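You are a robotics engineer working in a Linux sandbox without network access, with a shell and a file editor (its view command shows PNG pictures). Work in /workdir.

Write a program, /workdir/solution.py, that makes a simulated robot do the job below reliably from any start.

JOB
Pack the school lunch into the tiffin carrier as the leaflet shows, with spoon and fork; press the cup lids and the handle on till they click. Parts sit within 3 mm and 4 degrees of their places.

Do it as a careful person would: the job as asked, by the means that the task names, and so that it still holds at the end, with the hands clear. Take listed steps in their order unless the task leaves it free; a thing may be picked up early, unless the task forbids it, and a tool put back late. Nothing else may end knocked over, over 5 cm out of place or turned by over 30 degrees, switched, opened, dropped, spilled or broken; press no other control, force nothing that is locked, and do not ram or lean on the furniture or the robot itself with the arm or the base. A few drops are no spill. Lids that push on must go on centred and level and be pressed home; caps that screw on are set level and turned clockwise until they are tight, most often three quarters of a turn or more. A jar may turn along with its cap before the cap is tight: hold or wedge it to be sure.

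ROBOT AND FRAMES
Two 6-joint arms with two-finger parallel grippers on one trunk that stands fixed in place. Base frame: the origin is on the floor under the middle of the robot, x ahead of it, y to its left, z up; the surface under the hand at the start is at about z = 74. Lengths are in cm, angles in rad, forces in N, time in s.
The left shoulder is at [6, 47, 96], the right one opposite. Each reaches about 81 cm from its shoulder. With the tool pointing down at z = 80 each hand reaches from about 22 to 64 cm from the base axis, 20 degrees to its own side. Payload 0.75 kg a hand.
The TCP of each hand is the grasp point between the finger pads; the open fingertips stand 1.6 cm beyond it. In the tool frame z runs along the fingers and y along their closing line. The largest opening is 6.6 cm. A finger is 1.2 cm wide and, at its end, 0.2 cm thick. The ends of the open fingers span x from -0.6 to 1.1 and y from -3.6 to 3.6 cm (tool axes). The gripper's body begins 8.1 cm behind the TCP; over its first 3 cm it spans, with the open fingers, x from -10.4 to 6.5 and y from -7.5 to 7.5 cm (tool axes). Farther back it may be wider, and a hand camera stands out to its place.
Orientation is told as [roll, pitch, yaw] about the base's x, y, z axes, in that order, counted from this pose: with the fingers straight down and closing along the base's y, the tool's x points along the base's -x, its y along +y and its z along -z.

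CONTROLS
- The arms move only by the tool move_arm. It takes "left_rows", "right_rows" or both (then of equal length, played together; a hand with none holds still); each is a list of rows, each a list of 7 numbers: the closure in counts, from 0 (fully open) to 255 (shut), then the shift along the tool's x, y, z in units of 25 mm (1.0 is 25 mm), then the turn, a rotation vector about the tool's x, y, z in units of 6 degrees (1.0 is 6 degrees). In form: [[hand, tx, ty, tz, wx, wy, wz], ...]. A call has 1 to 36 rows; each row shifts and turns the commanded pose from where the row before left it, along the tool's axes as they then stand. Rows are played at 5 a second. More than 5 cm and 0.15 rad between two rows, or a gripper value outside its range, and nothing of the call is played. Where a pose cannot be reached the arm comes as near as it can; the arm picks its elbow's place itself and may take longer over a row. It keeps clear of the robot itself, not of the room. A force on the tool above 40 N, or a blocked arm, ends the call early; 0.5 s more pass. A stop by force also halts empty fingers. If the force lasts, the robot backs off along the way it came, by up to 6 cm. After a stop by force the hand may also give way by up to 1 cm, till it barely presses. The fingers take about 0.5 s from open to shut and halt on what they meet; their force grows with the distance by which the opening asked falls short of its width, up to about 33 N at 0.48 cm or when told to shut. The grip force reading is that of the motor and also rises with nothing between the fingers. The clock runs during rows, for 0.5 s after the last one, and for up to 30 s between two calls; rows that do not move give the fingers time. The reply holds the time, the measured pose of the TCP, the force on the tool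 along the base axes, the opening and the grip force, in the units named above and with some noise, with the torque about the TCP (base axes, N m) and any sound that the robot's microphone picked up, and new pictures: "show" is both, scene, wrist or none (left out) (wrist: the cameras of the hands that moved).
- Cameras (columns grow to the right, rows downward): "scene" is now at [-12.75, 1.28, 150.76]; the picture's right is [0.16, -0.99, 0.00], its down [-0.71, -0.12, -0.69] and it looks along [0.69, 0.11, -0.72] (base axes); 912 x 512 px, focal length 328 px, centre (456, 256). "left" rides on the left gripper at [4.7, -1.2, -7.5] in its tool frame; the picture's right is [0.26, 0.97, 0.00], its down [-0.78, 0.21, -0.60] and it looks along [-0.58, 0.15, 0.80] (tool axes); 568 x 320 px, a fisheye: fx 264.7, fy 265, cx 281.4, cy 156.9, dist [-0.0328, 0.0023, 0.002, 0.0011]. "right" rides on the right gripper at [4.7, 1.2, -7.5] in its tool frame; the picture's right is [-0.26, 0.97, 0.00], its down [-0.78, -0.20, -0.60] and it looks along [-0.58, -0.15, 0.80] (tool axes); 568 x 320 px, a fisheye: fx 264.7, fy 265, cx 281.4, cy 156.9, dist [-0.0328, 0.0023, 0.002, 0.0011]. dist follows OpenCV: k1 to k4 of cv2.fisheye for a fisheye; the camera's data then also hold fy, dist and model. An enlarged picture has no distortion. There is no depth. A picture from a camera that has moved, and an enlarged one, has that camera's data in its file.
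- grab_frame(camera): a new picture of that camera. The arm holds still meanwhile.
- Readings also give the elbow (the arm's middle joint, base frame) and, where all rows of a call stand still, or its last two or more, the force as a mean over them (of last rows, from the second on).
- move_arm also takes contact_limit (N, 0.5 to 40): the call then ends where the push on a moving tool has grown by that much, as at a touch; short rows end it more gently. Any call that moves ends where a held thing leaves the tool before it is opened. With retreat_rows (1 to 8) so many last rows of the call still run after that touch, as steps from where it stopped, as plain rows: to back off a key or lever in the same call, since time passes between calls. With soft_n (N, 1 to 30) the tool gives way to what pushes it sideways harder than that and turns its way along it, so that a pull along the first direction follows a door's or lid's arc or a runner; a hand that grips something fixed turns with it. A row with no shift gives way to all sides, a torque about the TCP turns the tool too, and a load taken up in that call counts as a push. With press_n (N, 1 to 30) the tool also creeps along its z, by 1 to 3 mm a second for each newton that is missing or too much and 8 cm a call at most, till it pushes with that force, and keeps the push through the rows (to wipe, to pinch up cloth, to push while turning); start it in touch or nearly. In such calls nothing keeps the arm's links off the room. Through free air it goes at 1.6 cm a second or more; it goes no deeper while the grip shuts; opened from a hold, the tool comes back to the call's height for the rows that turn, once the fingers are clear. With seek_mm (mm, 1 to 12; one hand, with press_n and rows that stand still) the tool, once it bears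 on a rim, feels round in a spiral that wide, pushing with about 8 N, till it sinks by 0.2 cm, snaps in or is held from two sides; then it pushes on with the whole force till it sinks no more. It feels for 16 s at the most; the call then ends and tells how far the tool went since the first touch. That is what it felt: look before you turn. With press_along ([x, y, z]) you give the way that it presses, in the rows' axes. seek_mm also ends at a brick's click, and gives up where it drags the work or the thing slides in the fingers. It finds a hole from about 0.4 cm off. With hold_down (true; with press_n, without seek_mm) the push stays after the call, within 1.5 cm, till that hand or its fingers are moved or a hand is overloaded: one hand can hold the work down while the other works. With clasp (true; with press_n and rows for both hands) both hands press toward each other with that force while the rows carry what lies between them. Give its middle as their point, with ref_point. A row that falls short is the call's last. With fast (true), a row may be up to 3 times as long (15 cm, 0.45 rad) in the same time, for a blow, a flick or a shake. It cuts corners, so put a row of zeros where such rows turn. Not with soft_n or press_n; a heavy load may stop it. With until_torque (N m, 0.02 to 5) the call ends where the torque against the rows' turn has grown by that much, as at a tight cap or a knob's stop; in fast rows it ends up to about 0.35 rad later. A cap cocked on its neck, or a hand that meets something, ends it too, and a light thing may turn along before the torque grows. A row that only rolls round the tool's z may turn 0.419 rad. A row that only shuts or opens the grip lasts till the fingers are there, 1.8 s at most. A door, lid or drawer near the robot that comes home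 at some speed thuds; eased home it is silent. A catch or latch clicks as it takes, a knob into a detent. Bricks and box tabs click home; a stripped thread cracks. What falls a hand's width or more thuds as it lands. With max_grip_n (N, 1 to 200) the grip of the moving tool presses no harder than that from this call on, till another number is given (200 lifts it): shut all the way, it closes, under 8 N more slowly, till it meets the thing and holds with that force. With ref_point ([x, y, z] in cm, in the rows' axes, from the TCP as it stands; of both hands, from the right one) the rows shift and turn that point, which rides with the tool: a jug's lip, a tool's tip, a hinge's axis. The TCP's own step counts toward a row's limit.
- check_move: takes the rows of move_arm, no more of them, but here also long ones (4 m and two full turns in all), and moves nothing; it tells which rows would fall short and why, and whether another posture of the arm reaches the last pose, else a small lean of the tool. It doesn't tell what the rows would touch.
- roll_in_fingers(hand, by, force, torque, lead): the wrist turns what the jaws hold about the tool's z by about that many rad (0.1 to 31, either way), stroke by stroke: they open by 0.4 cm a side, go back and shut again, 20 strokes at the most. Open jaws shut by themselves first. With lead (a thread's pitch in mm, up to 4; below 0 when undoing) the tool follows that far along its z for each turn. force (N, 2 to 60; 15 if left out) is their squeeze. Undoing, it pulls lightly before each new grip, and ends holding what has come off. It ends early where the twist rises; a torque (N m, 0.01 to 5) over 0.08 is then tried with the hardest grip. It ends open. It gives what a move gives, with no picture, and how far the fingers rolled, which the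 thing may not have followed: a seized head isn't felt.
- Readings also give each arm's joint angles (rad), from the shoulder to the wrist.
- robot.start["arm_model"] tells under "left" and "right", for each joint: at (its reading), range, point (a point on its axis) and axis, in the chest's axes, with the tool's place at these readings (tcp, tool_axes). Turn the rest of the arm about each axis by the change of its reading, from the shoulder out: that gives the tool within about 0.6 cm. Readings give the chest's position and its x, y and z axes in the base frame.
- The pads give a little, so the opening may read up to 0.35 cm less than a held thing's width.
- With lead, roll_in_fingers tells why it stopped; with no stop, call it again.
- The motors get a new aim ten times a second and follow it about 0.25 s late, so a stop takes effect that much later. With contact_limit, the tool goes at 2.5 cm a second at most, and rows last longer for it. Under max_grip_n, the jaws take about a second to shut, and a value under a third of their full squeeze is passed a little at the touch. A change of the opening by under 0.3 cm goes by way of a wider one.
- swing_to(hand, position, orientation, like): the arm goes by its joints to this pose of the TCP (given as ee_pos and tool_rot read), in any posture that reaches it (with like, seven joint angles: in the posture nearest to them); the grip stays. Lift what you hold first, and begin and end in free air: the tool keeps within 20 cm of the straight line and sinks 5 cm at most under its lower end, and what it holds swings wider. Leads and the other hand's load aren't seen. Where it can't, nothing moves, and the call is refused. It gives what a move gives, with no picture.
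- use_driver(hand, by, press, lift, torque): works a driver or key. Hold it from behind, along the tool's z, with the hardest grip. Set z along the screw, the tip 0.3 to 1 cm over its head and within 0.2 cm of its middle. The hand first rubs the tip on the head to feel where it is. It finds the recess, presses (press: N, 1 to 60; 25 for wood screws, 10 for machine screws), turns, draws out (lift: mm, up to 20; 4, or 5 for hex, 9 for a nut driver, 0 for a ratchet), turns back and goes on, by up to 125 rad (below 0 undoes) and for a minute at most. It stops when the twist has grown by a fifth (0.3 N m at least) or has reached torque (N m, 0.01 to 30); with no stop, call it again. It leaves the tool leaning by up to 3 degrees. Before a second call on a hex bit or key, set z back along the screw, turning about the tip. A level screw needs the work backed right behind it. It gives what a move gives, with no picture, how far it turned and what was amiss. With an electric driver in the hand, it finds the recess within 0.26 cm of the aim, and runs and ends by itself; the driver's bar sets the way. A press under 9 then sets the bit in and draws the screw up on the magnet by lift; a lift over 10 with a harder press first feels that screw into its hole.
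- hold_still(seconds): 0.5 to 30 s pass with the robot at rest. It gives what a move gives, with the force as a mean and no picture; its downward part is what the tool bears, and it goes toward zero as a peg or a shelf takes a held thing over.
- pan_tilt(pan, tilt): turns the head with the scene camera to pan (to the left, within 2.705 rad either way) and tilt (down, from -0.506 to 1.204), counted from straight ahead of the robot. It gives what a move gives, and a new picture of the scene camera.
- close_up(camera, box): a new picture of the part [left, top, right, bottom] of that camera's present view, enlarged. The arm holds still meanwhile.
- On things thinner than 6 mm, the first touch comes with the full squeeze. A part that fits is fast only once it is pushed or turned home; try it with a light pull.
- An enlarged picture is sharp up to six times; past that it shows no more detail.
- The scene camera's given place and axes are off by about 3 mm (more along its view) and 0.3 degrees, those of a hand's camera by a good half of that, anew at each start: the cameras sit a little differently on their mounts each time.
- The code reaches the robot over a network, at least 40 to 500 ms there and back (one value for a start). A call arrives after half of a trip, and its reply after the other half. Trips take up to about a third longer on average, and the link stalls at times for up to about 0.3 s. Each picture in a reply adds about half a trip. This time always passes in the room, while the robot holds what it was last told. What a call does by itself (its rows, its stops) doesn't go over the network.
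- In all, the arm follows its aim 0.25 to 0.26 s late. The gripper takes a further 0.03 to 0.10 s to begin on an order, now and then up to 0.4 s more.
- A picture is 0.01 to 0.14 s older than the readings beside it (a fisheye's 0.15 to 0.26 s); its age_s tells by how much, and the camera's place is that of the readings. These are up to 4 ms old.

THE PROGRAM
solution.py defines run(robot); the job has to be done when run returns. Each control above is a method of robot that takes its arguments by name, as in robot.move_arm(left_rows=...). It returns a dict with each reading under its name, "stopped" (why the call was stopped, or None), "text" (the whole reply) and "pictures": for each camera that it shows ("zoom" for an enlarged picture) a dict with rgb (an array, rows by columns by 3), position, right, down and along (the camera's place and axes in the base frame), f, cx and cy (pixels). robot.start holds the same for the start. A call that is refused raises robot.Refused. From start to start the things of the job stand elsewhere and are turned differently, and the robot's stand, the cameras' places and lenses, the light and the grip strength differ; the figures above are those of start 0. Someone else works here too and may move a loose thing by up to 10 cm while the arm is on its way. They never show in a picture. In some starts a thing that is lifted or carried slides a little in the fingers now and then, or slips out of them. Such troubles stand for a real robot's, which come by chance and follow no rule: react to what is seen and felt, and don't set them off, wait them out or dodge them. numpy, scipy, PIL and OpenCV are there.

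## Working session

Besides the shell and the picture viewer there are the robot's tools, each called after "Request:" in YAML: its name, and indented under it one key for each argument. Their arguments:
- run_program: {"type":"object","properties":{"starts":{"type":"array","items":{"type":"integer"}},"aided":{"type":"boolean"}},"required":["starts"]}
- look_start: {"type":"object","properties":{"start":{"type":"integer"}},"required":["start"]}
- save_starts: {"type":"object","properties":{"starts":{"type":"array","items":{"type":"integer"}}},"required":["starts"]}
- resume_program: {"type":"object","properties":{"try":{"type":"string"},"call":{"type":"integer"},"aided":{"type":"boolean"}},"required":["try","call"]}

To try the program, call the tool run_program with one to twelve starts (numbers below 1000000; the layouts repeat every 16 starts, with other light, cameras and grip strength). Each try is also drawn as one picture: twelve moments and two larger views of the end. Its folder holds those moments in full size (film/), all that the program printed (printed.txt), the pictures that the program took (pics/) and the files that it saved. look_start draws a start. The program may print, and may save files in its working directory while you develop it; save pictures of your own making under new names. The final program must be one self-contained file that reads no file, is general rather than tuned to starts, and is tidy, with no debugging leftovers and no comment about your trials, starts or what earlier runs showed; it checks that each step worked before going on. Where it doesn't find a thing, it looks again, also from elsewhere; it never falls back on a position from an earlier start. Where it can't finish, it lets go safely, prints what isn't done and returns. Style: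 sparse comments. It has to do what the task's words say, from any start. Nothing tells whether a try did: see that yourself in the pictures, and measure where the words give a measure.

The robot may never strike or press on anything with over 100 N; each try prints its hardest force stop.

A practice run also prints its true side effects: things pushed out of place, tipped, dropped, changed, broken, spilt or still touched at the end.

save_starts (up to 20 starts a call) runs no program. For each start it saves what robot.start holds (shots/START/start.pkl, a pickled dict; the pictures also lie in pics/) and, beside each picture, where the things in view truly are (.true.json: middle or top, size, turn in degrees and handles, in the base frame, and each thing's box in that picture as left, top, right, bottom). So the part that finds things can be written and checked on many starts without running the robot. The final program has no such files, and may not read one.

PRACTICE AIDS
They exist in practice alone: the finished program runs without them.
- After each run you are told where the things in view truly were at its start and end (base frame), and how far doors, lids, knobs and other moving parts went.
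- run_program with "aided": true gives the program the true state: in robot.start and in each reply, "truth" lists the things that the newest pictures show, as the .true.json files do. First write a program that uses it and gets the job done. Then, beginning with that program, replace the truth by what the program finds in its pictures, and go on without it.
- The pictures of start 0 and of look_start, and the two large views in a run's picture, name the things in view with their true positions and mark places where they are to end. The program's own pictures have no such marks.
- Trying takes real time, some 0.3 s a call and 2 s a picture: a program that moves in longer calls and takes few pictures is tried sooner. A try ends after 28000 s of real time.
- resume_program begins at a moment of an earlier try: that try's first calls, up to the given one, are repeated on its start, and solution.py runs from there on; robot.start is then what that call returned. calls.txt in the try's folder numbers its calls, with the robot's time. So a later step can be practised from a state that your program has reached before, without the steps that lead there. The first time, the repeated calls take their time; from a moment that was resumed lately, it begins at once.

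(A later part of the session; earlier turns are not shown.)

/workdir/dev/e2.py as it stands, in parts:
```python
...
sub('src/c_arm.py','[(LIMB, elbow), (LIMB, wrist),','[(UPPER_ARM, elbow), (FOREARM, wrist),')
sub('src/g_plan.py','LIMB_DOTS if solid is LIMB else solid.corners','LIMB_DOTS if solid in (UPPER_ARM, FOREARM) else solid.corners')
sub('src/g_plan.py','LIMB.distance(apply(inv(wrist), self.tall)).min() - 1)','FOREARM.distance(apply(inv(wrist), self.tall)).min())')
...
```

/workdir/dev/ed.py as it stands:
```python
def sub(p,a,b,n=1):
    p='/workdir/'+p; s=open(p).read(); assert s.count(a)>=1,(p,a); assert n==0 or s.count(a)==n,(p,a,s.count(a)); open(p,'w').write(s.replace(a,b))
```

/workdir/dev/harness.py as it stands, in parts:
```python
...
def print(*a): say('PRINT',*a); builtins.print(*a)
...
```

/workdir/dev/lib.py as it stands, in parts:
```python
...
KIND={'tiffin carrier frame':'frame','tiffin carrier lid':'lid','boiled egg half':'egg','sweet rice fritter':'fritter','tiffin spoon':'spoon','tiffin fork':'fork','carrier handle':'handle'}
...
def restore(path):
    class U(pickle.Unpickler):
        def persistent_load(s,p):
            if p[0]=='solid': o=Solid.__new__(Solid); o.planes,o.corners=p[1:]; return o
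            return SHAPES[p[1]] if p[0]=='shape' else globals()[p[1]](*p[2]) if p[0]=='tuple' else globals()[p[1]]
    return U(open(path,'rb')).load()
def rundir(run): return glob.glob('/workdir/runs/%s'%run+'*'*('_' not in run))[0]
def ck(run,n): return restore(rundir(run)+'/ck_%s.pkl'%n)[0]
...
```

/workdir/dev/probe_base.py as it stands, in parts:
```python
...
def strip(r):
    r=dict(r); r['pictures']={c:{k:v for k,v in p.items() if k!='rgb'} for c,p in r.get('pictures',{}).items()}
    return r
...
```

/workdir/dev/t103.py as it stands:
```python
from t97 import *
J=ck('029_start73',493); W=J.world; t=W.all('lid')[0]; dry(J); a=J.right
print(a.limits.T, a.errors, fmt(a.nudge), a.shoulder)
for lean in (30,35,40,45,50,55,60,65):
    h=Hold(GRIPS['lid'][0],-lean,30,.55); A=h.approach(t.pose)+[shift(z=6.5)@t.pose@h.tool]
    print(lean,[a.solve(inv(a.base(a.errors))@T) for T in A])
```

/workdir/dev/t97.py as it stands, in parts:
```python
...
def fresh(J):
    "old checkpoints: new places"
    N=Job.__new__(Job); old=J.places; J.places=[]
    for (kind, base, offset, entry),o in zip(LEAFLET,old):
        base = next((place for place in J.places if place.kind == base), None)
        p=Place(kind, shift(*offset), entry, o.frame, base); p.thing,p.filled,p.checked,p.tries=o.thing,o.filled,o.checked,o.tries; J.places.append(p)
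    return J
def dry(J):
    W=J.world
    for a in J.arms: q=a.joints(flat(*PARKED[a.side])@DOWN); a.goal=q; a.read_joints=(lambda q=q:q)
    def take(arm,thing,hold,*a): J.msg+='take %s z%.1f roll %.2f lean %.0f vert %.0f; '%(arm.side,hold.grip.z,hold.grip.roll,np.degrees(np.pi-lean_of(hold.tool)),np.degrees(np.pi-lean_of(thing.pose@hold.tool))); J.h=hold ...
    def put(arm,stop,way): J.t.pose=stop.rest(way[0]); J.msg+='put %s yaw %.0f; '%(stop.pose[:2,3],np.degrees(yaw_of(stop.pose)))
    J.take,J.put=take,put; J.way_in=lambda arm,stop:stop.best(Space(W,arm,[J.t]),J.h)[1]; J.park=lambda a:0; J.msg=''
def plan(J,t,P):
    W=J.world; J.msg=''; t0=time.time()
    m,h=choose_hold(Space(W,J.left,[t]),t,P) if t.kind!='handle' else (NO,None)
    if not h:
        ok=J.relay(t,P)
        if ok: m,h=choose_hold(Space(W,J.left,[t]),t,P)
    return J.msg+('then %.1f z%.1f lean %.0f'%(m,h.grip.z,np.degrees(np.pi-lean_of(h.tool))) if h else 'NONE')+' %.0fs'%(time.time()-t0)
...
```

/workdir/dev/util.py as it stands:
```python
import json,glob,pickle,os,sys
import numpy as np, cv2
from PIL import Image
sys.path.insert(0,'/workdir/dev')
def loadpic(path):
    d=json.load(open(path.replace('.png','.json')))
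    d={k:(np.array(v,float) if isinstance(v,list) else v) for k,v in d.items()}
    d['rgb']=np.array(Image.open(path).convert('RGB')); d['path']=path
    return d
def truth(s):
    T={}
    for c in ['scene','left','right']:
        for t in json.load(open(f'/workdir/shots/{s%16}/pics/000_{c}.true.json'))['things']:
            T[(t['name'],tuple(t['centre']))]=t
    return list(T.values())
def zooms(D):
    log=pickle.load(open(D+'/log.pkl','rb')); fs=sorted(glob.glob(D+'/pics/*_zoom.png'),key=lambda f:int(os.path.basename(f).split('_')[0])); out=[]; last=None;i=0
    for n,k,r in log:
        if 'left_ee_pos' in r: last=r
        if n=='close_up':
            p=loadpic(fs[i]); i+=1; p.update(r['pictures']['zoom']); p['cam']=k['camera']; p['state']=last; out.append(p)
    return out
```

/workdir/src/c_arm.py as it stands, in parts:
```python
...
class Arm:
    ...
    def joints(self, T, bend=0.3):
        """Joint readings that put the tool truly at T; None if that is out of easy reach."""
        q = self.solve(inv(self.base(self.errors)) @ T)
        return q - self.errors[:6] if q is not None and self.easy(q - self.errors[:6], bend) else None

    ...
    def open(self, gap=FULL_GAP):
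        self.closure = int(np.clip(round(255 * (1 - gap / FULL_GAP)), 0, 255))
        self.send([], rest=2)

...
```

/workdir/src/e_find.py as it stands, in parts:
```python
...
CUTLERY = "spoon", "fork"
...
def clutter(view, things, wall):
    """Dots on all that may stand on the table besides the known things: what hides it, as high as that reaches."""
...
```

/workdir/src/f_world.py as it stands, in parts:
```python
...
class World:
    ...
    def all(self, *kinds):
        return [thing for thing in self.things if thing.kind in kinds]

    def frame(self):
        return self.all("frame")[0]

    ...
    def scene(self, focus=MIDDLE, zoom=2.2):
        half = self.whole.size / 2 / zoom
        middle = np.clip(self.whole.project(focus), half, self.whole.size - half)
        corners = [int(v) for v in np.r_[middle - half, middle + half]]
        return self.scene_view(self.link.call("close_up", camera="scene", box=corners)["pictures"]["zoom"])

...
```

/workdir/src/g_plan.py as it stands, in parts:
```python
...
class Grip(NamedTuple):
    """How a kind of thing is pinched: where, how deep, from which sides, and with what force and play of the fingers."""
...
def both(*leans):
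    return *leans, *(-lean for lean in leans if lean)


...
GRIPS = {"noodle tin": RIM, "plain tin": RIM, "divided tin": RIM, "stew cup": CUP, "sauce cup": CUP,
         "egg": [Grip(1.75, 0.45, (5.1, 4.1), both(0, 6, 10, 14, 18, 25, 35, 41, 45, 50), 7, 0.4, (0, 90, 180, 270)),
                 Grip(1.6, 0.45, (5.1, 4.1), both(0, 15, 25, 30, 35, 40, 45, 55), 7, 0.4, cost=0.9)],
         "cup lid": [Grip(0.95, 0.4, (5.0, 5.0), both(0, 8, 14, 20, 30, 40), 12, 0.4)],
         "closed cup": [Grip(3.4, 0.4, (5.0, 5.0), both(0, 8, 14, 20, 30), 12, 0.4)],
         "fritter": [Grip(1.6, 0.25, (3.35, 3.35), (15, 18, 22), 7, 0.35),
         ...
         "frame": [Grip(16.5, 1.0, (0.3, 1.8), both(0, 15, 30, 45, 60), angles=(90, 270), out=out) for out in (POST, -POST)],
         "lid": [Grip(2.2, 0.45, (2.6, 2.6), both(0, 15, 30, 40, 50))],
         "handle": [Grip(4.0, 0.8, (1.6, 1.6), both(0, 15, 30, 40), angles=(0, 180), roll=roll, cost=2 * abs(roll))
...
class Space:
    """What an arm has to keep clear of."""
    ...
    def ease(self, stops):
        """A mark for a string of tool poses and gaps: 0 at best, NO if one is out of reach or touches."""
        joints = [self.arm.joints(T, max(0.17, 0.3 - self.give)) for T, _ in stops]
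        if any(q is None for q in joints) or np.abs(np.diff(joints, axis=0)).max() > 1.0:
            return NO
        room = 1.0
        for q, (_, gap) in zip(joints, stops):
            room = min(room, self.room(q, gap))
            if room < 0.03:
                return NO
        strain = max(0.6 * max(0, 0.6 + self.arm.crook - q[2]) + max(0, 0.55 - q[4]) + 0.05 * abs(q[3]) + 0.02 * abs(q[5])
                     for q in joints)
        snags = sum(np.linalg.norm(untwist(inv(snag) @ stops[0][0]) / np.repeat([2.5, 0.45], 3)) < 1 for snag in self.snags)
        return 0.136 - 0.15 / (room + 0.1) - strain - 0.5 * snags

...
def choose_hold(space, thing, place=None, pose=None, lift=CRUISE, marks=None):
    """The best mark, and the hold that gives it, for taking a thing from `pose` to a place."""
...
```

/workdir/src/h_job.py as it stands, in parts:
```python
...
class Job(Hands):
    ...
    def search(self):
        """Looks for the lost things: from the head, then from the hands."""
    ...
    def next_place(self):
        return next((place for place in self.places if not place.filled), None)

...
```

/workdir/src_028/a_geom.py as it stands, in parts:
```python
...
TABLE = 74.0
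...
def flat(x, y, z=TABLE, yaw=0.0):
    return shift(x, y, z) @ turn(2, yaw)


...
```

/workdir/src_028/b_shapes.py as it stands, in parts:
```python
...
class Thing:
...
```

```bash
cd /workdir/dev; export OMP_NUM_THREADS=1 OPENBLAS_NUM_THREADS=1; python3 t103.py; cat audit.py
```

```text
[[-3.05 -1.82  0.03 -3.05 -1.83 -3.05]
 [ 3.05  1.22  3.11  3.05  2.2   3.05]] [ 0.01 -0.01  0.01 -0.01  0.    0.02 -0.29 -0.08  0.14 -0.01  0.01  0.    0.11 -0.1  -0.05 -0.01  0.    0.  ] [0.00 0.00 0.00 | 0.0 0.0 0.0] [  6.03 -47.    96.02]
30 [None, None, None, None]
35 [array([ 0.66,  1.23,  0.4 , -0.1 ,  0.9 ,  0.17]), array([ 0.66,  1.26,  0.41, -0.1 ,  0.86,  0.18]), None, None]
40 [array([ 0.66,  1.09,  0.71, -0.15,  0.64,  0.23]), array([ 0.66,  1.13,  0.71, -0.16,  0.6 ,  0.24]), None, None]
45 [array([ 0.67,  1.02,  0.89, -0.23,  0.45,  0.31]), array([ 0.67,  1.07,  0.88, -0.25,  0.41,  0.33]), array([ 0.66,  1.25,  0.59, -0.19,  0.52,  0.27]), array([ 0.66,  1.13,  0.62, -0.17,  0.61,  0.24])]
50 [array([ 0.67,  0.98,  1.02, -0.4 ,  0.29,  0.48]), array([ 0.67,  1.04,  1.01, -0.47,  0.25,  0.55]), array([ 0.66,  1.2 ,  0.75, -0.33,  0.34,  0.4 ]), array([ 0.66,  1.07,  0.79, -0.26,  0.42,  0.33])]
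55 [array([ 0.67,  0.96,  1.11, -0.87,  0.16,  0.95]), array([ 0.67,  1.03,  1.1 , -1.14,  0.13,  1.23]), array([ 0.67,  1.17,  0.85, -0.66,  0.19,  0.73]), array([ 0.67,  1.04,  0.9 , -0.46,  0.27,  0.53])]
60 [array([ 0.68,  0.95,  1.19, -1.93,  0.14,  2.01]), array([ 0.68,  1.03,  1.16, -2.22,  0.17,  2.3 ]), array([ 0.67,  1.17,  0.93, -1.59,  0.13,  1.67]), array([ 0.67,  1.02,  0.99, -1.  ,  0.15,  1.07])]
65 [array([ 0.68,  0.95,  1.25, -2.52,  0.24,  2.6 ]), array([ 0.68,  1.04,  1.21, -2.62,  0.29,  2.71]), array([ 0.67,  1.17,  0.98, -2.4 ,  0.2 ,  2.47]), array([ 0.67,  1.02,  1.05, -2.04,  0.15,  2.11])]
# true displacements of things that were not in the hand, between consecutive fits
from lib import *
import re
def audit(run):
    lines=open(rundir(run)+'/log.txt').read().splitlines()
    ev=[(int(l[:4]),l[12:]) for l in lines if l[:4].strip().isdigit() and l[12:].startswith(('TAKE','PUT'))]
    last={}
    for f in sorted(glob.glob(rundir(run)+'/f*.pkl')):
        n=int(f[-8:-4]); d=restore(f); cur=[e for e in ev if e[0]<n]; cur=cur[-1][1] if cur else ''
        names={}
        for t in d['truth']: names.setdefault(KIND.get(t['name'],t['name']),[]).append(t)
        fr=names.get('frame',[None])[0]
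        for k,ts in names.items():
            old=last.setdefault(k,[])
            for t in sorted(ts,key=lambda t:min([np.linalg.norm(np.subtract(t['centre'],o[1]['centre'])) for o in old],default=0)):
                free=[o for o in old if o[0]!=n]
                o=min(free,key=lambda o:np.linalg.norm(np.subtract(t['centre'],o[1]['centre'])),default=None)
                if o is None or (len(old)<COUNTS.get(k,1) and np.linalg.norm(np.subtract(t['centre'],o[1]['centre']))>2): old.append([n,t]); continue
                dd=np.subtract(t['centre'],o[1]['centre']); dy=wrap(t['yaw']-o[1]['yaw'],360)
                held=any(k in e[1] for e in ev if o[0]<=e[0]<n) or k in cur
                rider=fr and k!='frame' and np.hypot(*np.subtract(t['centre'],fr['centre'])[:2])<8.5
                if not held and not rider and (np.linalg.norm(dd)>.25 or (abs(dy)>2 and k!='fritter')): print('  %d-%d %s moved %s yaw %.0f to %s during %s'%(o[0],n,k,dd,dy,t['centre'],cur[:45]))
                o[:]=n,t
for r in sys.argv[1:]: print(r); audit(r)
Joints stick-slip (~0.7mm scatter); no injected noise. Fine-correct with the wrist joints only.
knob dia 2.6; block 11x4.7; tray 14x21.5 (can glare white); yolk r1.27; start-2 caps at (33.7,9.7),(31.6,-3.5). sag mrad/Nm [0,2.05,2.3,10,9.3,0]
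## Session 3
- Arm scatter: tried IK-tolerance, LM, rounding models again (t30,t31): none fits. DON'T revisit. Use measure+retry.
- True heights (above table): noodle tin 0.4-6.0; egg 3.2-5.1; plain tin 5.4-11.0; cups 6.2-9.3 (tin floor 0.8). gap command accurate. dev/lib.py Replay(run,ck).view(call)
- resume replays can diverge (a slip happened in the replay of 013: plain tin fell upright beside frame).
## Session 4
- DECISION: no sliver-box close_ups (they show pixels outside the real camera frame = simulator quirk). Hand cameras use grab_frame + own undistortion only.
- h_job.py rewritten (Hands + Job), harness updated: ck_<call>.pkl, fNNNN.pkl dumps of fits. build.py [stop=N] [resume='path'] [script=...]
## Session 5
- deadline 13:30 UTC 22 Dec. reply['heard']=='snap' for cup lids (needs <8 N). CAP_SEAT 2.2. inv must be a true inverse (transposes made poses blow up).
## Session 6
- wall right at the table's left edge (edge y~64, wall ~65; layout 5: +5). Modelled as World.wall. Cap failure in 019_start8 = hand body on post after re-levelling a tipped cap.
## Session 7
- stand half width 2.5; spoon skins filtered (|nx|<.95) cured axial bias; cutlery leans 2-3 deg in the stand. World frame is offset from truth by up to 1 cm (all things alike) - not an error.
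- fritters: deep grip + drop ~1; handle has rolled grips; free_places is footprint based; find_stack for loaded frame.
```

```bash
cd /workdir; cat src/b_shapes.py
```

```text
# ---------------------------------------------------------------- shapes

TIP = 1.6
FULL_GAP = 6.6
POST = 6.25
SHOULDER = 18.3
POCKET = 7.6
CAP_SEAT = 2.2
DIVIDER = 3.0
TRAY = 10.8, 7.0
# How a thing's inside differs from its outside in Lab colour; zeros stand for any difference.
ANY, DARK = (0, 0, 0), (-1, 0, 0)
TEAL, BROWN, YELLOW = (0, -1.2, -0.6), (-0.2, 1.4, 0.2), (0, 0, 1)


def box(x0, x1, y0, y1, z0, z1):
    return np.array(list(itertools.product((x0, x1), (y0, y1), (z0, z1))), float)


def ring(r, z, n=16, wide=None):
    a = (np.arange(n) + 0.5) * 2 * np.pi / n
    return np.column_stack([r * np.cos(a), (wide or r) * np.sin(a), np.full(n, float(z))])


def segment(a, b, step):
    n = max(2, int(np.linalg.norm(np.subtract(b, a)) / step))
    return np.linspace(a, b, 2 * n + 1)[1::2]


class Solid:
    """Convex pieces, each given by its corners."""

    def __init__(self, pieces):
        faces = [np.unique(ConvexHull(piece).equations.round(4), axis=0) for piece in pieces]
        most = max(map(len, faces))
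        self.planes = np.array([np.resize(f, (most, 4)) for f in faces], np.float32)
        self.corners = np.vstack(pieces)

    def heights(self, points):
        return self.planes[..., :3] @ np.asarray(points, np.float32).T + self.planes[..., 3:]

    def distance(self, points):
        return self.heights(points).max(1).min(0)

    def hides(self, points, eye, grown):
        a, b = self.heights([eye]) - grown, self.heights(points) - grown
        cross = a / np.where(np.abs(a - b) < 1e-6, 1e-6, a - b)
        enter = np.where(a > 0, np.where(b < 0, cross, 2), 0).max(1)
        leave = np.where((a <= 0) & (b > 0), cross, 1).min(1)
        return (enter < leave).any(0)


class Shape:
    """A part: convex pieces, dots on its surface, and the edges and round skins that show in pictures."""

    def __init__(self, radius, height, turns, weight=0.3, floor=0.0):
        self.radius, self.height, self.turns, self.weight, self.floor = radius, height, turns, weight, floor
        self.pieces = []
        self.dots = np.zeros((0, 3))
        self.edges = np.zeros((0, 12))
        self.skins = np.zeros((0, 9))

    def fill(self, corners, dots):
        self.pieces.append(corners)
        self.dots = np.vstack([self.dots, dots])

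    def edge(self, points, along, out, tone):
        self.edges = np.vstack([self.edges, np.hstack(np.broadcast_arrays(points, unit(along), out, tone))])

    def skin(self, points, normals, tone):
        self.skins = np.vstack([self.skins, np.hstack(np.broadcast_arrays(points, unit(normals), tone))])

    def circle(self, r, z, tone=ANY, wide=None):
        points = ring(r, z, int(24 + 10 * r), wide)
        self.edge(points, np.roll(points, -1, 0) - np.roll(points, 1, 0), points * [1, 1, 0], tone)

    def line(self, *corners, step=0.4):
        for a, b in zip(corners, corners[1:]):
            self.edge(segment(a, b, step), np.subtract(b, a), UP, ANY)

    def oblong(self, x0, x1, y0, y1, z, step=0.25):
        self.line((x0, y0, z), (x1, y0, z), (x1, y1, z), (x0, y1, z), (x0, y0, z), step=step)

    def block(self, *bounds, marked=(), step=0.5):
        corners = box(*bounds)
        pairs = [(a, b) for a, b in itertools.combinations(corners, 2) if (a != b).sum() == 1]
        self.fill(corners, np.vstack([corners] + [segment(a, b, 0.6) for a, b in pairs]))
        for a, b in pairs:
            if np.argmax(a != b) in marked:
                self.line(a, b, step=step)

    def drum(self, r, z0, z1, tone=None, at=np.eye(4)):
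        levels = np.linspace(z0, z1, int((z1 - z0) / 1.2) + 2)
        dots = [ring(r, z, int(8 + r * (18 if z == z1 else 7))) for z in levels] + [ring(r / 2, z1, 12)]
        self.fill(apply(at, np.vstack([ring(r, z0), ring(r, z1)])), apply(at, np.vstack(dots)))
        if tone:
            points = np.vstack([ring(r, z, 90) for z in segment(z0 + 0.15, z1 - 0.15, 0.35)])
            self.skin(apply(at, points), points * [1, 1, 0] @ at[:3, :3].T, tone)

    def rod(self, r, half, bevel, tone, at):
        """A drum with bevelled ends."""
        self.drum(r, bevel - half, half - bevel, tone, at)
        self.pieces[-1] = np.vstack([self.pieces[-1], *(apply(at, ring(r - bevel, z)) for z in (-half, half))])
        for side, tilt in itertools.product((-1, 1), np.arange(0.04, np.pi / 2, 0.08)):
            rim = ring(r, side * (half - bevel), 40) if tilt < np.pi / 4 else ring(r - bevel, side * half, 40)
            self.skin(apply(at, rim), ring(np.cos(tilt), side * np.sin(tilt), 40) @ at[:3, :3].T, tone)

    def ball(self, size, z, tone):
        def sphere(n):
            height, angle = np.linspace(-1, 1, 2 * n + 1)[1::2], np.arange(n) * 2.39996
            across = np.sqrt(1 - height ** 2)
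            return np.column_stack([across * np.cos(angle), across * np.sin(angle), height])
        self.fill(sphere(20) * size + UP * z, sphere(90) * size + UP * z)
        self.skin(sphere(1500) * size + UP * z, sphere(1500) / size, tone)

    def wall(self, r, z0, z1):
        self.drum(r, z0, z1)
        self.pieces.pop()
        self.dots = self.dots[:-12]
        rim = ring(r, 0)
        for pair in zip(rim, np.roll(rim, 1, 0)):
            self.pieces.append(np.array([p * k + UP * z for p in pair for k in (0.972, 1) for z in (z0, z1)]))

    def take_in(self, other, pose):
        """Adds the pieces and edges of another part, which stands at this pose."""
        self.pieces = self.pieces + [apply(pose, piece) for piece in other.pieces]
        edges = other.edges
        self.edge(apply(pose, edges[:, :3]), edges[:, 3:6] @ pose[:3, :3].T, edges[:, 6:9] @ pose[:3, :3].T, edges[:, 9:])
        self.finish()

    def askew(self, yaw):
        """How far this yaw is from the nearest at which the part looks as it does unturned."""
        return wrap(yaw, 2 * np.pi / self.turns) if self.turns else 0.0

    def finish(self):
        self.solid = Solid(self.pieces)
        self.corners = self.solid.corners[ConvexHull(self.solid.corners).vertices]
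        self.hull = Solid([self.corners])
        return self


def tin_shape(turns, floor):
    tin = Shape(5.85, 5.6, turns, 1.3 * floor, floor)
    tin.wall(5.85, 0.6, 5.6)
    tin.drum(5.6, 0, floor)
    tin.circle(5.85, 5.6)
    tin.circle(5.7, 5.6)
    tin.circle(5.85, 0.6)
    return tin


def cup_shape():
    cup = Shape(2.2, 3.1, 0)
    cup.wall(2.2, 0, 3.1)
    cup.drum(2.1, 0, 2.6)
    cup.circle(2.2, 3.1)
    cup.circle(2.08, 3.1)
    return cup


def cap_shape(z):
    cap = Shape(2.5, z + 1.3, 0)
    cap.drum(2.5, z, z + 1.3, TEAL)
    cap.circle(2.5, z, TEAL)
    cap.circle(2.48, z + 1.25, TEAL)
    return cap


def cutlery_shape():
    piece = Shape(1.4, 13.0, 2)
    piece.block(-0.125, 0.125, -0.55, 0.55, 0, 8.8, marked=(2,), step=0.3)
    return piece


def make_shapes():
    frame = Shape(8.2, 19.7, 2, 1.0)
    frame.wall(5.85, 0, 0.9)
    frame.circle(5.85, 0.9)
    frame.circle(5.55, 0.9)
    for side in (-1, 1):
        u, p = side * POST, side * POCKET
        frame.block(u - 0.15, u + 0.15, -0.9, 0.9, 0, SHOULDER, marked=(2,), step=0.8)
        frame.block(u - 0.15, u + 0.15, -0.475, 0.475, SHOULDER, 19.7, marked=(2,), step=0.25)
        for face, (y0, y1, z) in itertools.product((u - 0.15, u + 0.15), ((-0.9, -0.5, SHOULDER), (0.5, 0.9, SHOULDER), (-0.45, 0.45, 19.7))):
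            frame.line((face, y0, z), (face, y1, z), step=0.12)
        frame.block(p - 0.55, p + 0.55, -0.95, 0.95, 8.3, 13.5, marked=(2,), step=0.6)
        frame.oblong(p - 0.55, p + 0.55, -0.95, 0.95, 13.5)
        frame.oblong(p - 0.25, p + 0.25, -0.69, 0.69, 13.5)

    divided = tin_shape(4, 0.8)
    divided.block(-5.6, 5.6, -0.06, 0.06, 0.8, DIVIDER)
    divided.block(-0.06, 0.06, -5.6, 5.6, 0.8, DIVIDER)
    for side in (-0.06, 0.06):
        divided.line((-5.5, side, DIVIDER), (5.5, side, DIVIDER))
        divided.line((side, -5.5, DIVIDER), (side, 5.5, DIVIDER))
    crest = segment((-5.6, 0, DIVIDER), (5.6, 0, DIVIDER), 0.12)
    divided.dots = np.vstack([divided.dots, crest, crest[:, [1, 0, 2]]])

    lid = Shape(5.85, 2.8, 0, 0.8)
    lid.drum(5.85, 0, 0.9)
    lid.drum(3.0, 0.9, 1.3)
    lid.drum(1.3, 1.3, 2.8)
    lid.circle(5.85, 0.6)
    lid.circle(5.84, 0.9)
    lid.circle(1.28, 2.8)

    egg = Shape(2.55, 1.9, 2)
    egg.fill(np.vstack([ring(2.55, 1.9, 12, 2.05), ring(1.3, 0.2, 12, 1.05)]),
             np.vstack([ring(2.55, 1.9, 50, 2.05), ring(2.1, 0.9, 20, 1.7), ring(1.2, 1.9, 8)]))
    egg.circle(2.55, 1.9, wide=2.05)
    egg.circle(1.27, 1.92, YELLOW)

    fritter = Shape(1.75, 2.9, 0)
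    fritter.ball(np.array([1.7, 1.7, 1.44]), 1.45, BROWN)

    closed = cap_shape(CAP_SEAT)
    closed.drum(2.2, 0, CAP_SEAT)

    handle = Shape(7.0, 4.8, 2)
    handle.block(-6.9, 6.9, -1.3, 1.3, 0, 0.48)
    handle.oblong(-6.9, 6.9, -1.3, 1.3, 0.48, step=0.35)
    handle.rod(0.79, 3.2, 0.19, DARK, shift(z=4.03) @ turn(1, np.pi / 2))
    for side in (-1, 1):
        handle.oblong(side * POST - 0.275, side * POST + 0.275, -0.64, 0.64, 0.48, step=0.15)
        handle.block(side * 4.4 - 0.25, side * 4.4 + 0.25, -0.25, 0.25, 0.4, 4.1)

    spoon = cutlery_shape()
    spoon.ball(np.array([0.25, 1.4, 2.1]), 10.9, ANY)
    spoon.skins = spoon.skins[np.abs(spoon.skins[:, 3]) < 0.95]

    fork = cutlery_shape()
    fork.block(-0.125, 0.125, -1.1, 1.1, 9.6, 13.0, marked=(2,), step=0.3)

    stand = Shape(6.0, 3.6, 2)
    stand.block(-2.5, 2.5, -5.5, 5.5, 0, 3.6, marked=(0, 1))

    tray = Shape(12.0, 0.9, 2)
    for side in (-1, 1):
        tray.block(-9.8, 9.8, side * 6.7 - 0.25, side * 6.7 + 0.25, 0, 0.8)
        tray.block(side * 10.5 - 0.25, side * 10.5 + 0.25, -6.0, 6.0, 0, 0.8)
        tray.line((-8.5, side * 6.97, 0.7), (8.5, side * 6.97, 0.7))
        tray.line((side * 10.8, -4.8, 0.7), (side * 10.8, 4.8, 0.7))

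    shapes = {"frame": frame, "noodle tin": tin_shape(0, 2.8), "plain tin": tin_shape(0, 0.8), "divided tin": divided,
              "lid": lid, "egg": egg, "fritter": fritter, "stew cup": cup_shape(), "sauce cup": cup_shape(),
              "cup lid": cap_shape(0), "closed cup": closed, "handle": handle, "spoon": spoon, "fork": fork, "stand": stand, "tray": tray}
    return {kind: shape.finish() for kind, shape in shapes.items()}


SHAPES = make_shapes()


@functools.lru_cache(None)
def hand_solid(sign, gap, pieces=None):
    """The two fingers, then the gripper's body, cameras and wrist, in the tool frame."""
    finger = np.vstack([box(-0.35, 0.9, 0, 0.2, TIP, TIP), box(-2.5, 2.55, 0.35, 2.7, -3.7, -3.7),
                        box(-3.0, 3.0, 0.45, 2.8, -5.1, -5.1), box(-2.2, 2.2, 0.45, 2.8, -7.4, -7.4)]) + [0, gap / 2, 0]
    depth_camera = np.vstack([box(-11.2, -7.0, -2.4, 2.4, -9.4, -9.4), box(-11.3, -5.8, -2.4, 2.4, -11.5, -11.5),
                              box(-10.5, -5.8, -2.4, 2.4, -13.4, -13.4)])
    rail = np.vstack([box(-2.2, 2.2, -7.5, 7.5, -10.2, -7.4), box(-3.7, 3.2, -2.5, 2.5, -10.2, -7.9)])
    return Solid([finger, finger * [1, -1, 1], rail,
                  box(3.0, 6.5, sign * 1.2 - 1, sign * 1.2 + 1, -9.3, -7.0), depth_camera,
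                  box(-7.0, 2.0, -2.3, 2.3, -13.6, -10.0), box(-3.0, 3.0, -2.8, 2.8, -22.0, -13.6)][:pieces])


UPPER_ARM = Solid([box(-9.5, 4.5, -5, 5, -31, 4.5)])
FOREARM = Solid([box(-4, 4, -4, 4, -31, 3), box(-4, 4, -6, 6, -33, -19)])
LIMB_DOTS = np.vstack([ring(4.5, z, 8) for z in range(-30, 3, 3)])


class Thing:
    def __init__(self, kind, pose):
        self.kind, self.pose = kind, pose
        self.shape = SHAPES[kind]
        self.packed = self.lost = self.clicked = False
        self.score = 1.0

    def dots(self):
        return apply(self.pose, self.shape.dots)

    def middle(self):
        return self.pose[:3, 3] + self.pose[:3, 2] * self.shape.height / 2

    def lies(self):
        return lean_of(self.pose) > 1
```

```bash
cd /workdir/dev; export OMP_NUM_THREADS=1 OPENBLAS_NUM_THREADS=1; time python3 audit.py $(ls ../runs | grep -E '^02[3-9]_') 2>&1 | awk '/^0/ {print; next} {print}' | cut -c1-150 | python3 -c "
import sys,re
for l in sys.stdin:
    m=re.search(r'moved \[(.*?)\]',l)
    if not m: print(l.strip()); continue
    v=[float(x) for x in m.group(1).split()]
    if sum(x*x for x in v)**.5>2.5: print(l.rstrip())
"
```

```text
023_start10
023_start12
023_start5
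  218-240 frame moved [-3.5 -1.8  0. ] yaw 38 to [54.1, 25.4, 83.8] during TAKE left cup lid [32.54 19.04 74.  ] lean 8
023_start6
023_start8
023_start9
024_start12
025_start10
025_start13
025_start14
025_start15
025_start2
  49-57 fritter moved [ 0.1 -0.5 -6.4] yaw 1 to [33.1, 18.2, 75.4] during TAKE left noodle tin [55.12 40.02 74.  ] lean
025_start5
026_start17
026_start18
026_start21
026_start22
026_start24
026_start29
027_start33
  48-56 handle moved [ 0.3 -0.1 -6.5] yaw 1 to [44.1, 6.4, 76.4] during TAKE left noodle tin [57.73 39.61 74.  ] lean
027_start34
  50-58 fritter moved [ 0.3  0.  -6.5] yaw 0 to [34.0, 18.0, 75.4] during TAKE left noodle tin [55.61 40.08 73.99] lean
027_start35
027_start38
027_start40
027_start45
028_start49
  49-58 handle moved [ 0.2  0.  -6.1] yaw 0 to [42.6, 7.6, 76.4] during TAKE left noodle tin [58.28 39.47 74.  ] lean
028_start50
  47-56 fritter moved [-0.1 -0.3 -6.7] yaw 0 to [33.5, 18.6, 75.4] during TAKE left noodle tin [55.04 39.41 73.99] lean
028_start53
  51-55 fritter moved [ 2.1 -7.8  0. ] yaw -1 to [50.2, 34.7, 75.4] during TAKE left egg [39.7  51.3  74.38] lean 10 w 5
  544-551 fork moved [0.6 3.7 0. ] yaw 41 to [42.5, -0.3, 81.1] during PUT spoon [36.04 -2.31 74.6 ] way 3.14 () 0
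028_start54
028_start56
028_start61
029_start64
029_start67
  54-58 handle moved [ 3.1 -5.6  0. ] yaw -14 to [43.7, 17.5, 76.4] during TAKE left egg [31.18 30.3  74.  ] lean 6 w 5.
029_start68
029_start71
029_start73
029_start74
029_start75
  46-55 egg moved [ 0.2 -0.6 -6.4] yaw 2 to [34.3, 22.4, 75.0] during TAKE left noodle tin [63.24 39.83 74.  ] lean
real	0m19.395s
user	0m13.944s
sys	0m1.622s
```

```bash
cd /workdir/dev; export OMP_NUM_THREADS=1 OPENBLAS_NUM_THREADS=1; cat > t104.py <<'EOF'
from lib import *
import re
for run in sys.argv[1:]:
    s=int(run.split('start')[1]); L=s%16
    fs=sorted(glob.glob(rundir(run)+'/f*.pkl'))
    if not fs: continue
    base=json.load(open(sorted(glob.glob('/workdir/shots/%d/pics/*scene.true.json'%L))[0]))
    base=base if isinstance(base,list) else base.get('things',base)
    seen={}
    for f in fs:
        n=int(f[-8:-4])
        if not 60<n<130: continue
        d=restore(f)
        for t in d.get('truth') or []:
            k=KIND.get(t['name'],t['name'])
            c=np.array(t['centre'])
            if c[2]>84 and k!='frame': continue
            ds=[(np.linalg.norm((c-b['centre'])[:2]),b) for b in base if b['name']==t['name']]
            if not ds: continue
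            dd,b=min(ds,key=lambda x:x[0])
            if dd>2.5 and k not in ('noodle tin','egg','plain tin','sauce cup','stew cup') and k not in seen:
                seen[k]=1; print(run,n,k,np.round(b['centre'],1),'->',c,'%.1f'%dd)
EOF
python3 t104.py $(ls ../runs | grep -E '^02[3-9]_') 2>&1 | tail -60
```

```text
025_start2 69 fritter [31.1 25.8 75.4] -> [33.1 18.2 75.4] 7.9
026_start18 62 handle [41.7 22.  76.4] -> [38.  14.3 82.6] 8.5
026_start29 63 handle [36.5 24.2 76.4] -> [33.9 18.7 81.4] 6.1
027_start33 66 handle [62.5 22.2 76.4] -> [44.1  6.4 76.4] 24.3
027_start34 61 frame [52.9 22.5 83.8] -> [54.8 19.1 83.8] 3.9
027_start34 61 fritter [31.1 25.8 75.4] -> [34.  18.  75.4] 8.3
028_start49 61 handle [62.5 22.2 76.4] -> [42.6  7.6 76.4] 24.7
028_start50 65 fritter [31.1 25.8 75.4] -> [33.5 18.6 75.4] 7.6
028_start53 62 fritter [48.1 42.5 75.4] -> [50.2 34.7 75.4] 8.1
028_start56 63 frame [50.7 22.1 83.8] -> [58.4 22.2 83.8] 7.7
029_start67 62 handle [40.6 23.1 76.4] -> [43.7 17.5 76.4] 6.4
```

```bash
cd /workdir/dev; export OMP_NUM_THREADS=1 OPENBLAS_NUM_THREADS=1; cat > /tmp/e1.py <<'EOF'
from ed import sub
sub('src/g_plan.py','"lid": [Grip(2.2, 0.45, (2.6, 2.6), both(0, 15, 30, 40, 50))]','"lid": [Grip(2.2, 0.45, (2.6, 2.6), both(0, 15, 30, 40, 45, 50, 53, 56))]')
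EOF
PYTHONPATH=. python3 /tmp/e1.py; cat > t105.py <<'EOF'
from t97 import *
import glob
# farthest distance from a shoulder at which each kind can be taken, and where the kinds stand at the starts
J=ck('029_start73',493); W=J.world; dry(J); a=J.right
W.things=[W.frame()]; W.clutter=W.clutter[:1]
far={}
for L in range(16):
    base=json.load(open(sorted(glob.glob('/workdir/shots/%d/pics/*scene.true.json'%L))[0]))
    base=base if isinstance(base,list) else base.get('things',base)
    for b in base:
        k=KIND.get(b['name'],b['name']); c=np.array(b['centre'][:2])
        far.setdefault(k,[]).append(round(min(np.linalg.norm(c-[6,47]),np.linalg.norm(c-[6,-47]))))
for k in GRIPS:
    z=TABLE+(0.6 if k in CUTLERY else 0)
    out=[]
    for give in (0,.3):
        lo,hi=55,85
        while hi-lo>.5:
            r=(lo+hi)/2
            t=Thing(k,flat(6+r*np.cos(.6),-47+r*np.sin(.6),z,yaw=.6+np.pi/2))
            if choose_hold(Space(W,a,[t],give=give),t)[1]: lo=r
            else: hi=r
        out.append(lo)
    print(k,np.round(out,1),sorted(far.get(k,[]))[-8:],flush=True)
EOF
cd ..; python3 build.py cpu=4000; cd dev; time python3 t105.py
```

```text
noodle tin [73.3 73.8] [52, 53, 53, 54, 54, 54, 55, 57]
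plain tin [73.3 73.8] [52, 53, 53, 54, 54, 54, 56, 56]
divided tin [73.3 73.8] [66, 66, 67, 67, 67, 68, 69, 70]
stew cup [70.9 71.4] [52, 52, 52, 53, 53, 54, 54, 60]
sauce cup [70.9 71.4] [51, 51, 54, 55, 56, 57, 58, 60]
egg [71.4 72.8] [37, 37, 39, 43, 43, 44, 51, 70]
cup lid [70.  70.9] []
closed cup [69.1 69.5] []
fritter [71.9 72.8] [42, 43, 43, 44, 44, 47, 60, 63]
frame [71.9 76.6] [53, 53, 53, 53, 54, 55, 55, 57]
lid [71.9 72.8] [63, 63, 64, 65, 65, 66, 66, 67]
handle [70.  70.5] [42, 43, 44, 45, 46, 47, 49, 62]
spoon [75.6 77. ] [48, 49, 49, 50, 50, 51, 51, 54]
fork [75.6 77. ] [52, 53, 53, 54, 54, 55, 55, 56]
real	1m27.951s
user	1m12.143s
sys	0m0.222s
```

```bash
cd /workdir/dev; export OMP_NUM_THREADS=1 OPENBLAS_NUM_THREADS=1; cat > /tmp/e1.py <<'EOF'
from ed import sub
sub('src/g_plan.py','self.arm.joints(T, max(0.17, 0.3 - self.give))','self.arm.joints(T, max(0.3 - self.give, 0.2 - self.give / 4))')
EOF
PYTHONPATH=. python3 /tmp/e1.py; cd ..; python3 build.py cpu=4000; cd dev; cat > t106.py <<'EOF'
from t97 import *
J=fresh(ck('029_start73',493)); W=J.world; t=W.all('lid')[0]; dry(J)
print(plan(J,t,J.next_place()))
EOF
python3 t106.py; cat verdict.py; python3 verdict.py 029_start75; grep -E "PLACED|error" ../runs/029_start75/log.txt | cut -c1-170 | tail -60
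```

```text
take right z2.2 roll 0.00 lean 53 vert 53; put [47.  4.] yaw 0; then -0.1 z2.2 lean 15 29s
# true errors of every part, as last seen after it was placed
from lib import *
def verdict(run):
    last={}; fs=sorted(glob.glob(rundir(run)+'/f*.pkl'))
    for f in fs:
        T=restore(f)['truth']; F=[t for t in T if 'frame' in t['name']]
        if not F: continue
        d=restore(f); mine=[t for t in d['things'] if t.kind=='frame'][0]; F=F[0]; y0=yaw_of(mine.pose); y=y0+wrap(np.radians(F['yaw'])-y0,np.pi); Q=inv(flat(*F['centre'][:2],TABLE,y))
        for t in T:
            k=KIND.get(t['name'],t['name']); p=apply(Q,t['centre'])
            c=[(np.hypot(*(p[:2]-o[:2])),i) for i,(kk,_,o,_) in enumerate(LEAFLET) if kk==k and abs(t['foot_top_z'][0]-TABLE-o[2])<.5]
            if c and min(c)[0]<1.2:
                dd,i=min(c); last[i]=(dd,np.degrees(SHAPES[k].askew(np.radians(t['yaw'])-y)),t['tilt'],t['foot_top_z'][0]-TABLE-LEAFLET[i][2][2])
    print(run,' '.join('%s %.2f%s%s%s%s'%(LEAFLET[i][0][:3],v[0],'/y%.0f'%v[1]*bool(abs(v[1])>1.6),'/t%.0f'%v[2]*bool(v[2]>1),'/z%.1f'%v[3]*bool(abs(v[3])>.15),'!!'*bool(v[0]>.3 or max(abs(v[1]),v[2])>4)) for i,v in sorted(last.items())),'missing',[LEAFLET[i][0] for i in range(17) if i not in last and LEAFLET[i][0]!='cup lid'],'snaps',open(rundir(run)+'/log.txt').read().count('snap'))
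for r in sys.argv[1:]: verdict(r)
029_start75 noo 0.14 egg 0.10 egg 0.19/y-2 pla 0.10 sau 0.23 ste 0.13 div 0.20/y2 fri 0.40!! fri 0.11 fri 0.15 fri 0.19 lid 0.32!! han 0.00 spo 0.17/t2 for 0.12 missing [] snaps 3
  80  219.0   error noodle tin [-0.1  -0.01  0.2 ] aside 0.03 h 0.20 lean 2.2 yaw 0.0
  84  225.0   error noodle tin [ 0.08  0.07 -0.01] aside 0.10 h -0.01 lean 0.3 yaw 0.0
  84  225.0 PLACED noodle tin True try 2
 109  271.4   error egg [0.03 0.16 0.01] aside 0.16 h 0.01 lean 0.7 yaw 1.3
 109  271.4 PLACED egg True try 1
 139  311.9   error egg [ 0.08 -0.15  0.05] aside 0.16 h 0.05 lean 1.7 yaw -0.9
 139  311.9   error egg [ 0.01  0.09 -0.01] aside 0.10 h -0.01 lean 0.9 yaw 0.4
 139  311.9 PLACED egg True try 1
 168  363.6   error plain tin [0.04 0.03 0.17] aside 0.09 h 0.16 lean 1.6 yaw 0.0
 168  363.6 PLACED plain tin True try 1
 218  481.0   error sauce cup [-0.08  0.    0.03] aside 0.08 h 0.03 lean 0.0 yaw 0.0
 218  481.0 PLACED sauce cup True try 2
 247  527.5   error stew cup [-0.06 -0.01  0.05] aside 0.06 h 0.05 lean 0.0 yaw 0.0
 247  527.5   error sauce cup [-0.07 -0.04  0.06] aside 0.08 h 0.06 lean 0.0 yaw 0.0
 247  527.5 PLACED stew cup True try 1
 279  579.3   error closed cup [-0.17  0.08 -0.02] aside 0.19 h -0.02 lean 0.0 yaw 0.0
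 279  579.3   error stew cup [-0.02 -0.01  0.05] aside 0.02 h 0.05 lean 0.0 yaw 0.0
 279  579.3 PLACED cup lid True try 1
 310  635.9   error closed cup [-0.07 -0.02  0.  ] aside 0.08 h 0.00 lean 0.0 yaw 0.0
 310  635.9   error closed cup [-0.21  0.03 -0.  ] aside 0.21 h -0.00 lean 0.0 yaw 0.0
 310  635.9 PLACED cup lid True try 1
 344  693.3   error divided tin [ 0.03  0.15 -0.  ] aside 0.13 h -0.00 lean 0.4 yaw 2.0
 344  693.3 PLACED divided tin True try 1
 371  762.9   error fritter [0.06 0.22 0.05] aside 0.23 h 0.05 lean 0.0 yaw 0.0
 371  762.9 PLACED fritter True try 1
 427  898.8   error fritter [-0.13 -0.11  0.04] aside 0.17 h 0.04 lean 0.0 yaw 0.0
 427  898.8   error fritter [0.04 0.25 0.07] aside 0.25 h 0.07 lean 0.0 yaw 0.0
 427  898.8 PLACED fritter True try 2
 454  967.7   error fritter [-0.09  0.04 -0.01] aside 0.09 h -0.01 lean 0.0 yaw 0.0
 454  967.7   error fritter [0.04 0.19 0.05] aside 0.20 h 0.05 lean 0.0 yaw 0.0
 454  967.7   error fritter [-0.13 -0.11  0.  ] aside 0.17 h 0.00 lean 0.0 yaw 0.0
 454  967.7 PLACED fritter True try 1
 502 1093.5   error fritter [-0.02 -0.01  0.03] aside 0.02 h 0.03 lean 0.0 yaw 0.0
 502 1093.5   error fritter [0.06 0.2  0.06] aside 0.21 h 0.06 lean 0.0 yaw 0.0
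 502 1093.5   error fritter [-0.1  -0.07  0.01] aside 0.12 h 0.01 lean 0.0 yaw 0.0
 502 1093.5   error fritter [-0.08 -0.08  0.08] aside 0.12 h 0.08 lean 0.0 yaw 0.0
 502 1093.5 PLACED fritter True try 2
 559 1187.3   error lid [0.02 0.19 0.06] aside 0.16 h 0.06 lean 1.3 yaw 0.0
 559 1187.3 PLACED lid True try 2
 582 1219.2   error handle [ 0.07 -0.1   0.77] aside 0.19 h 0.77 lean 2.6 yaw -0.3
 590 1228.6   error handle [ 0.04 -0.16  0.14] aside 0.18 h 0.14 lean 0.2 yaw -0.2
 590 1228.6 PLACED handle True try 1
 626 1278.1   error spoon [0.01 0.11 4.41] aside 0.07 h 4.41 lean 0.3 yaw -0.1
 635 1290.9   error spoon [-0.19 -0.05  0.19] aside 0.22 h 0.18 lean 2.5 yaw -0.5
 635 1290.9 PLACED spoon True try 1
 668 1334.5   error fork [ 0.07 -0.02  4.14] aside 0.09 h 4.14 lean 0.2 yaw -0.2
 677 1347.1   error fork [ 0.02  0.06 -0.  ] aside 0.16 h -0.00 lean 0.9 yaw 0.2
 677 1347.1 PLACED fork True try 1
```

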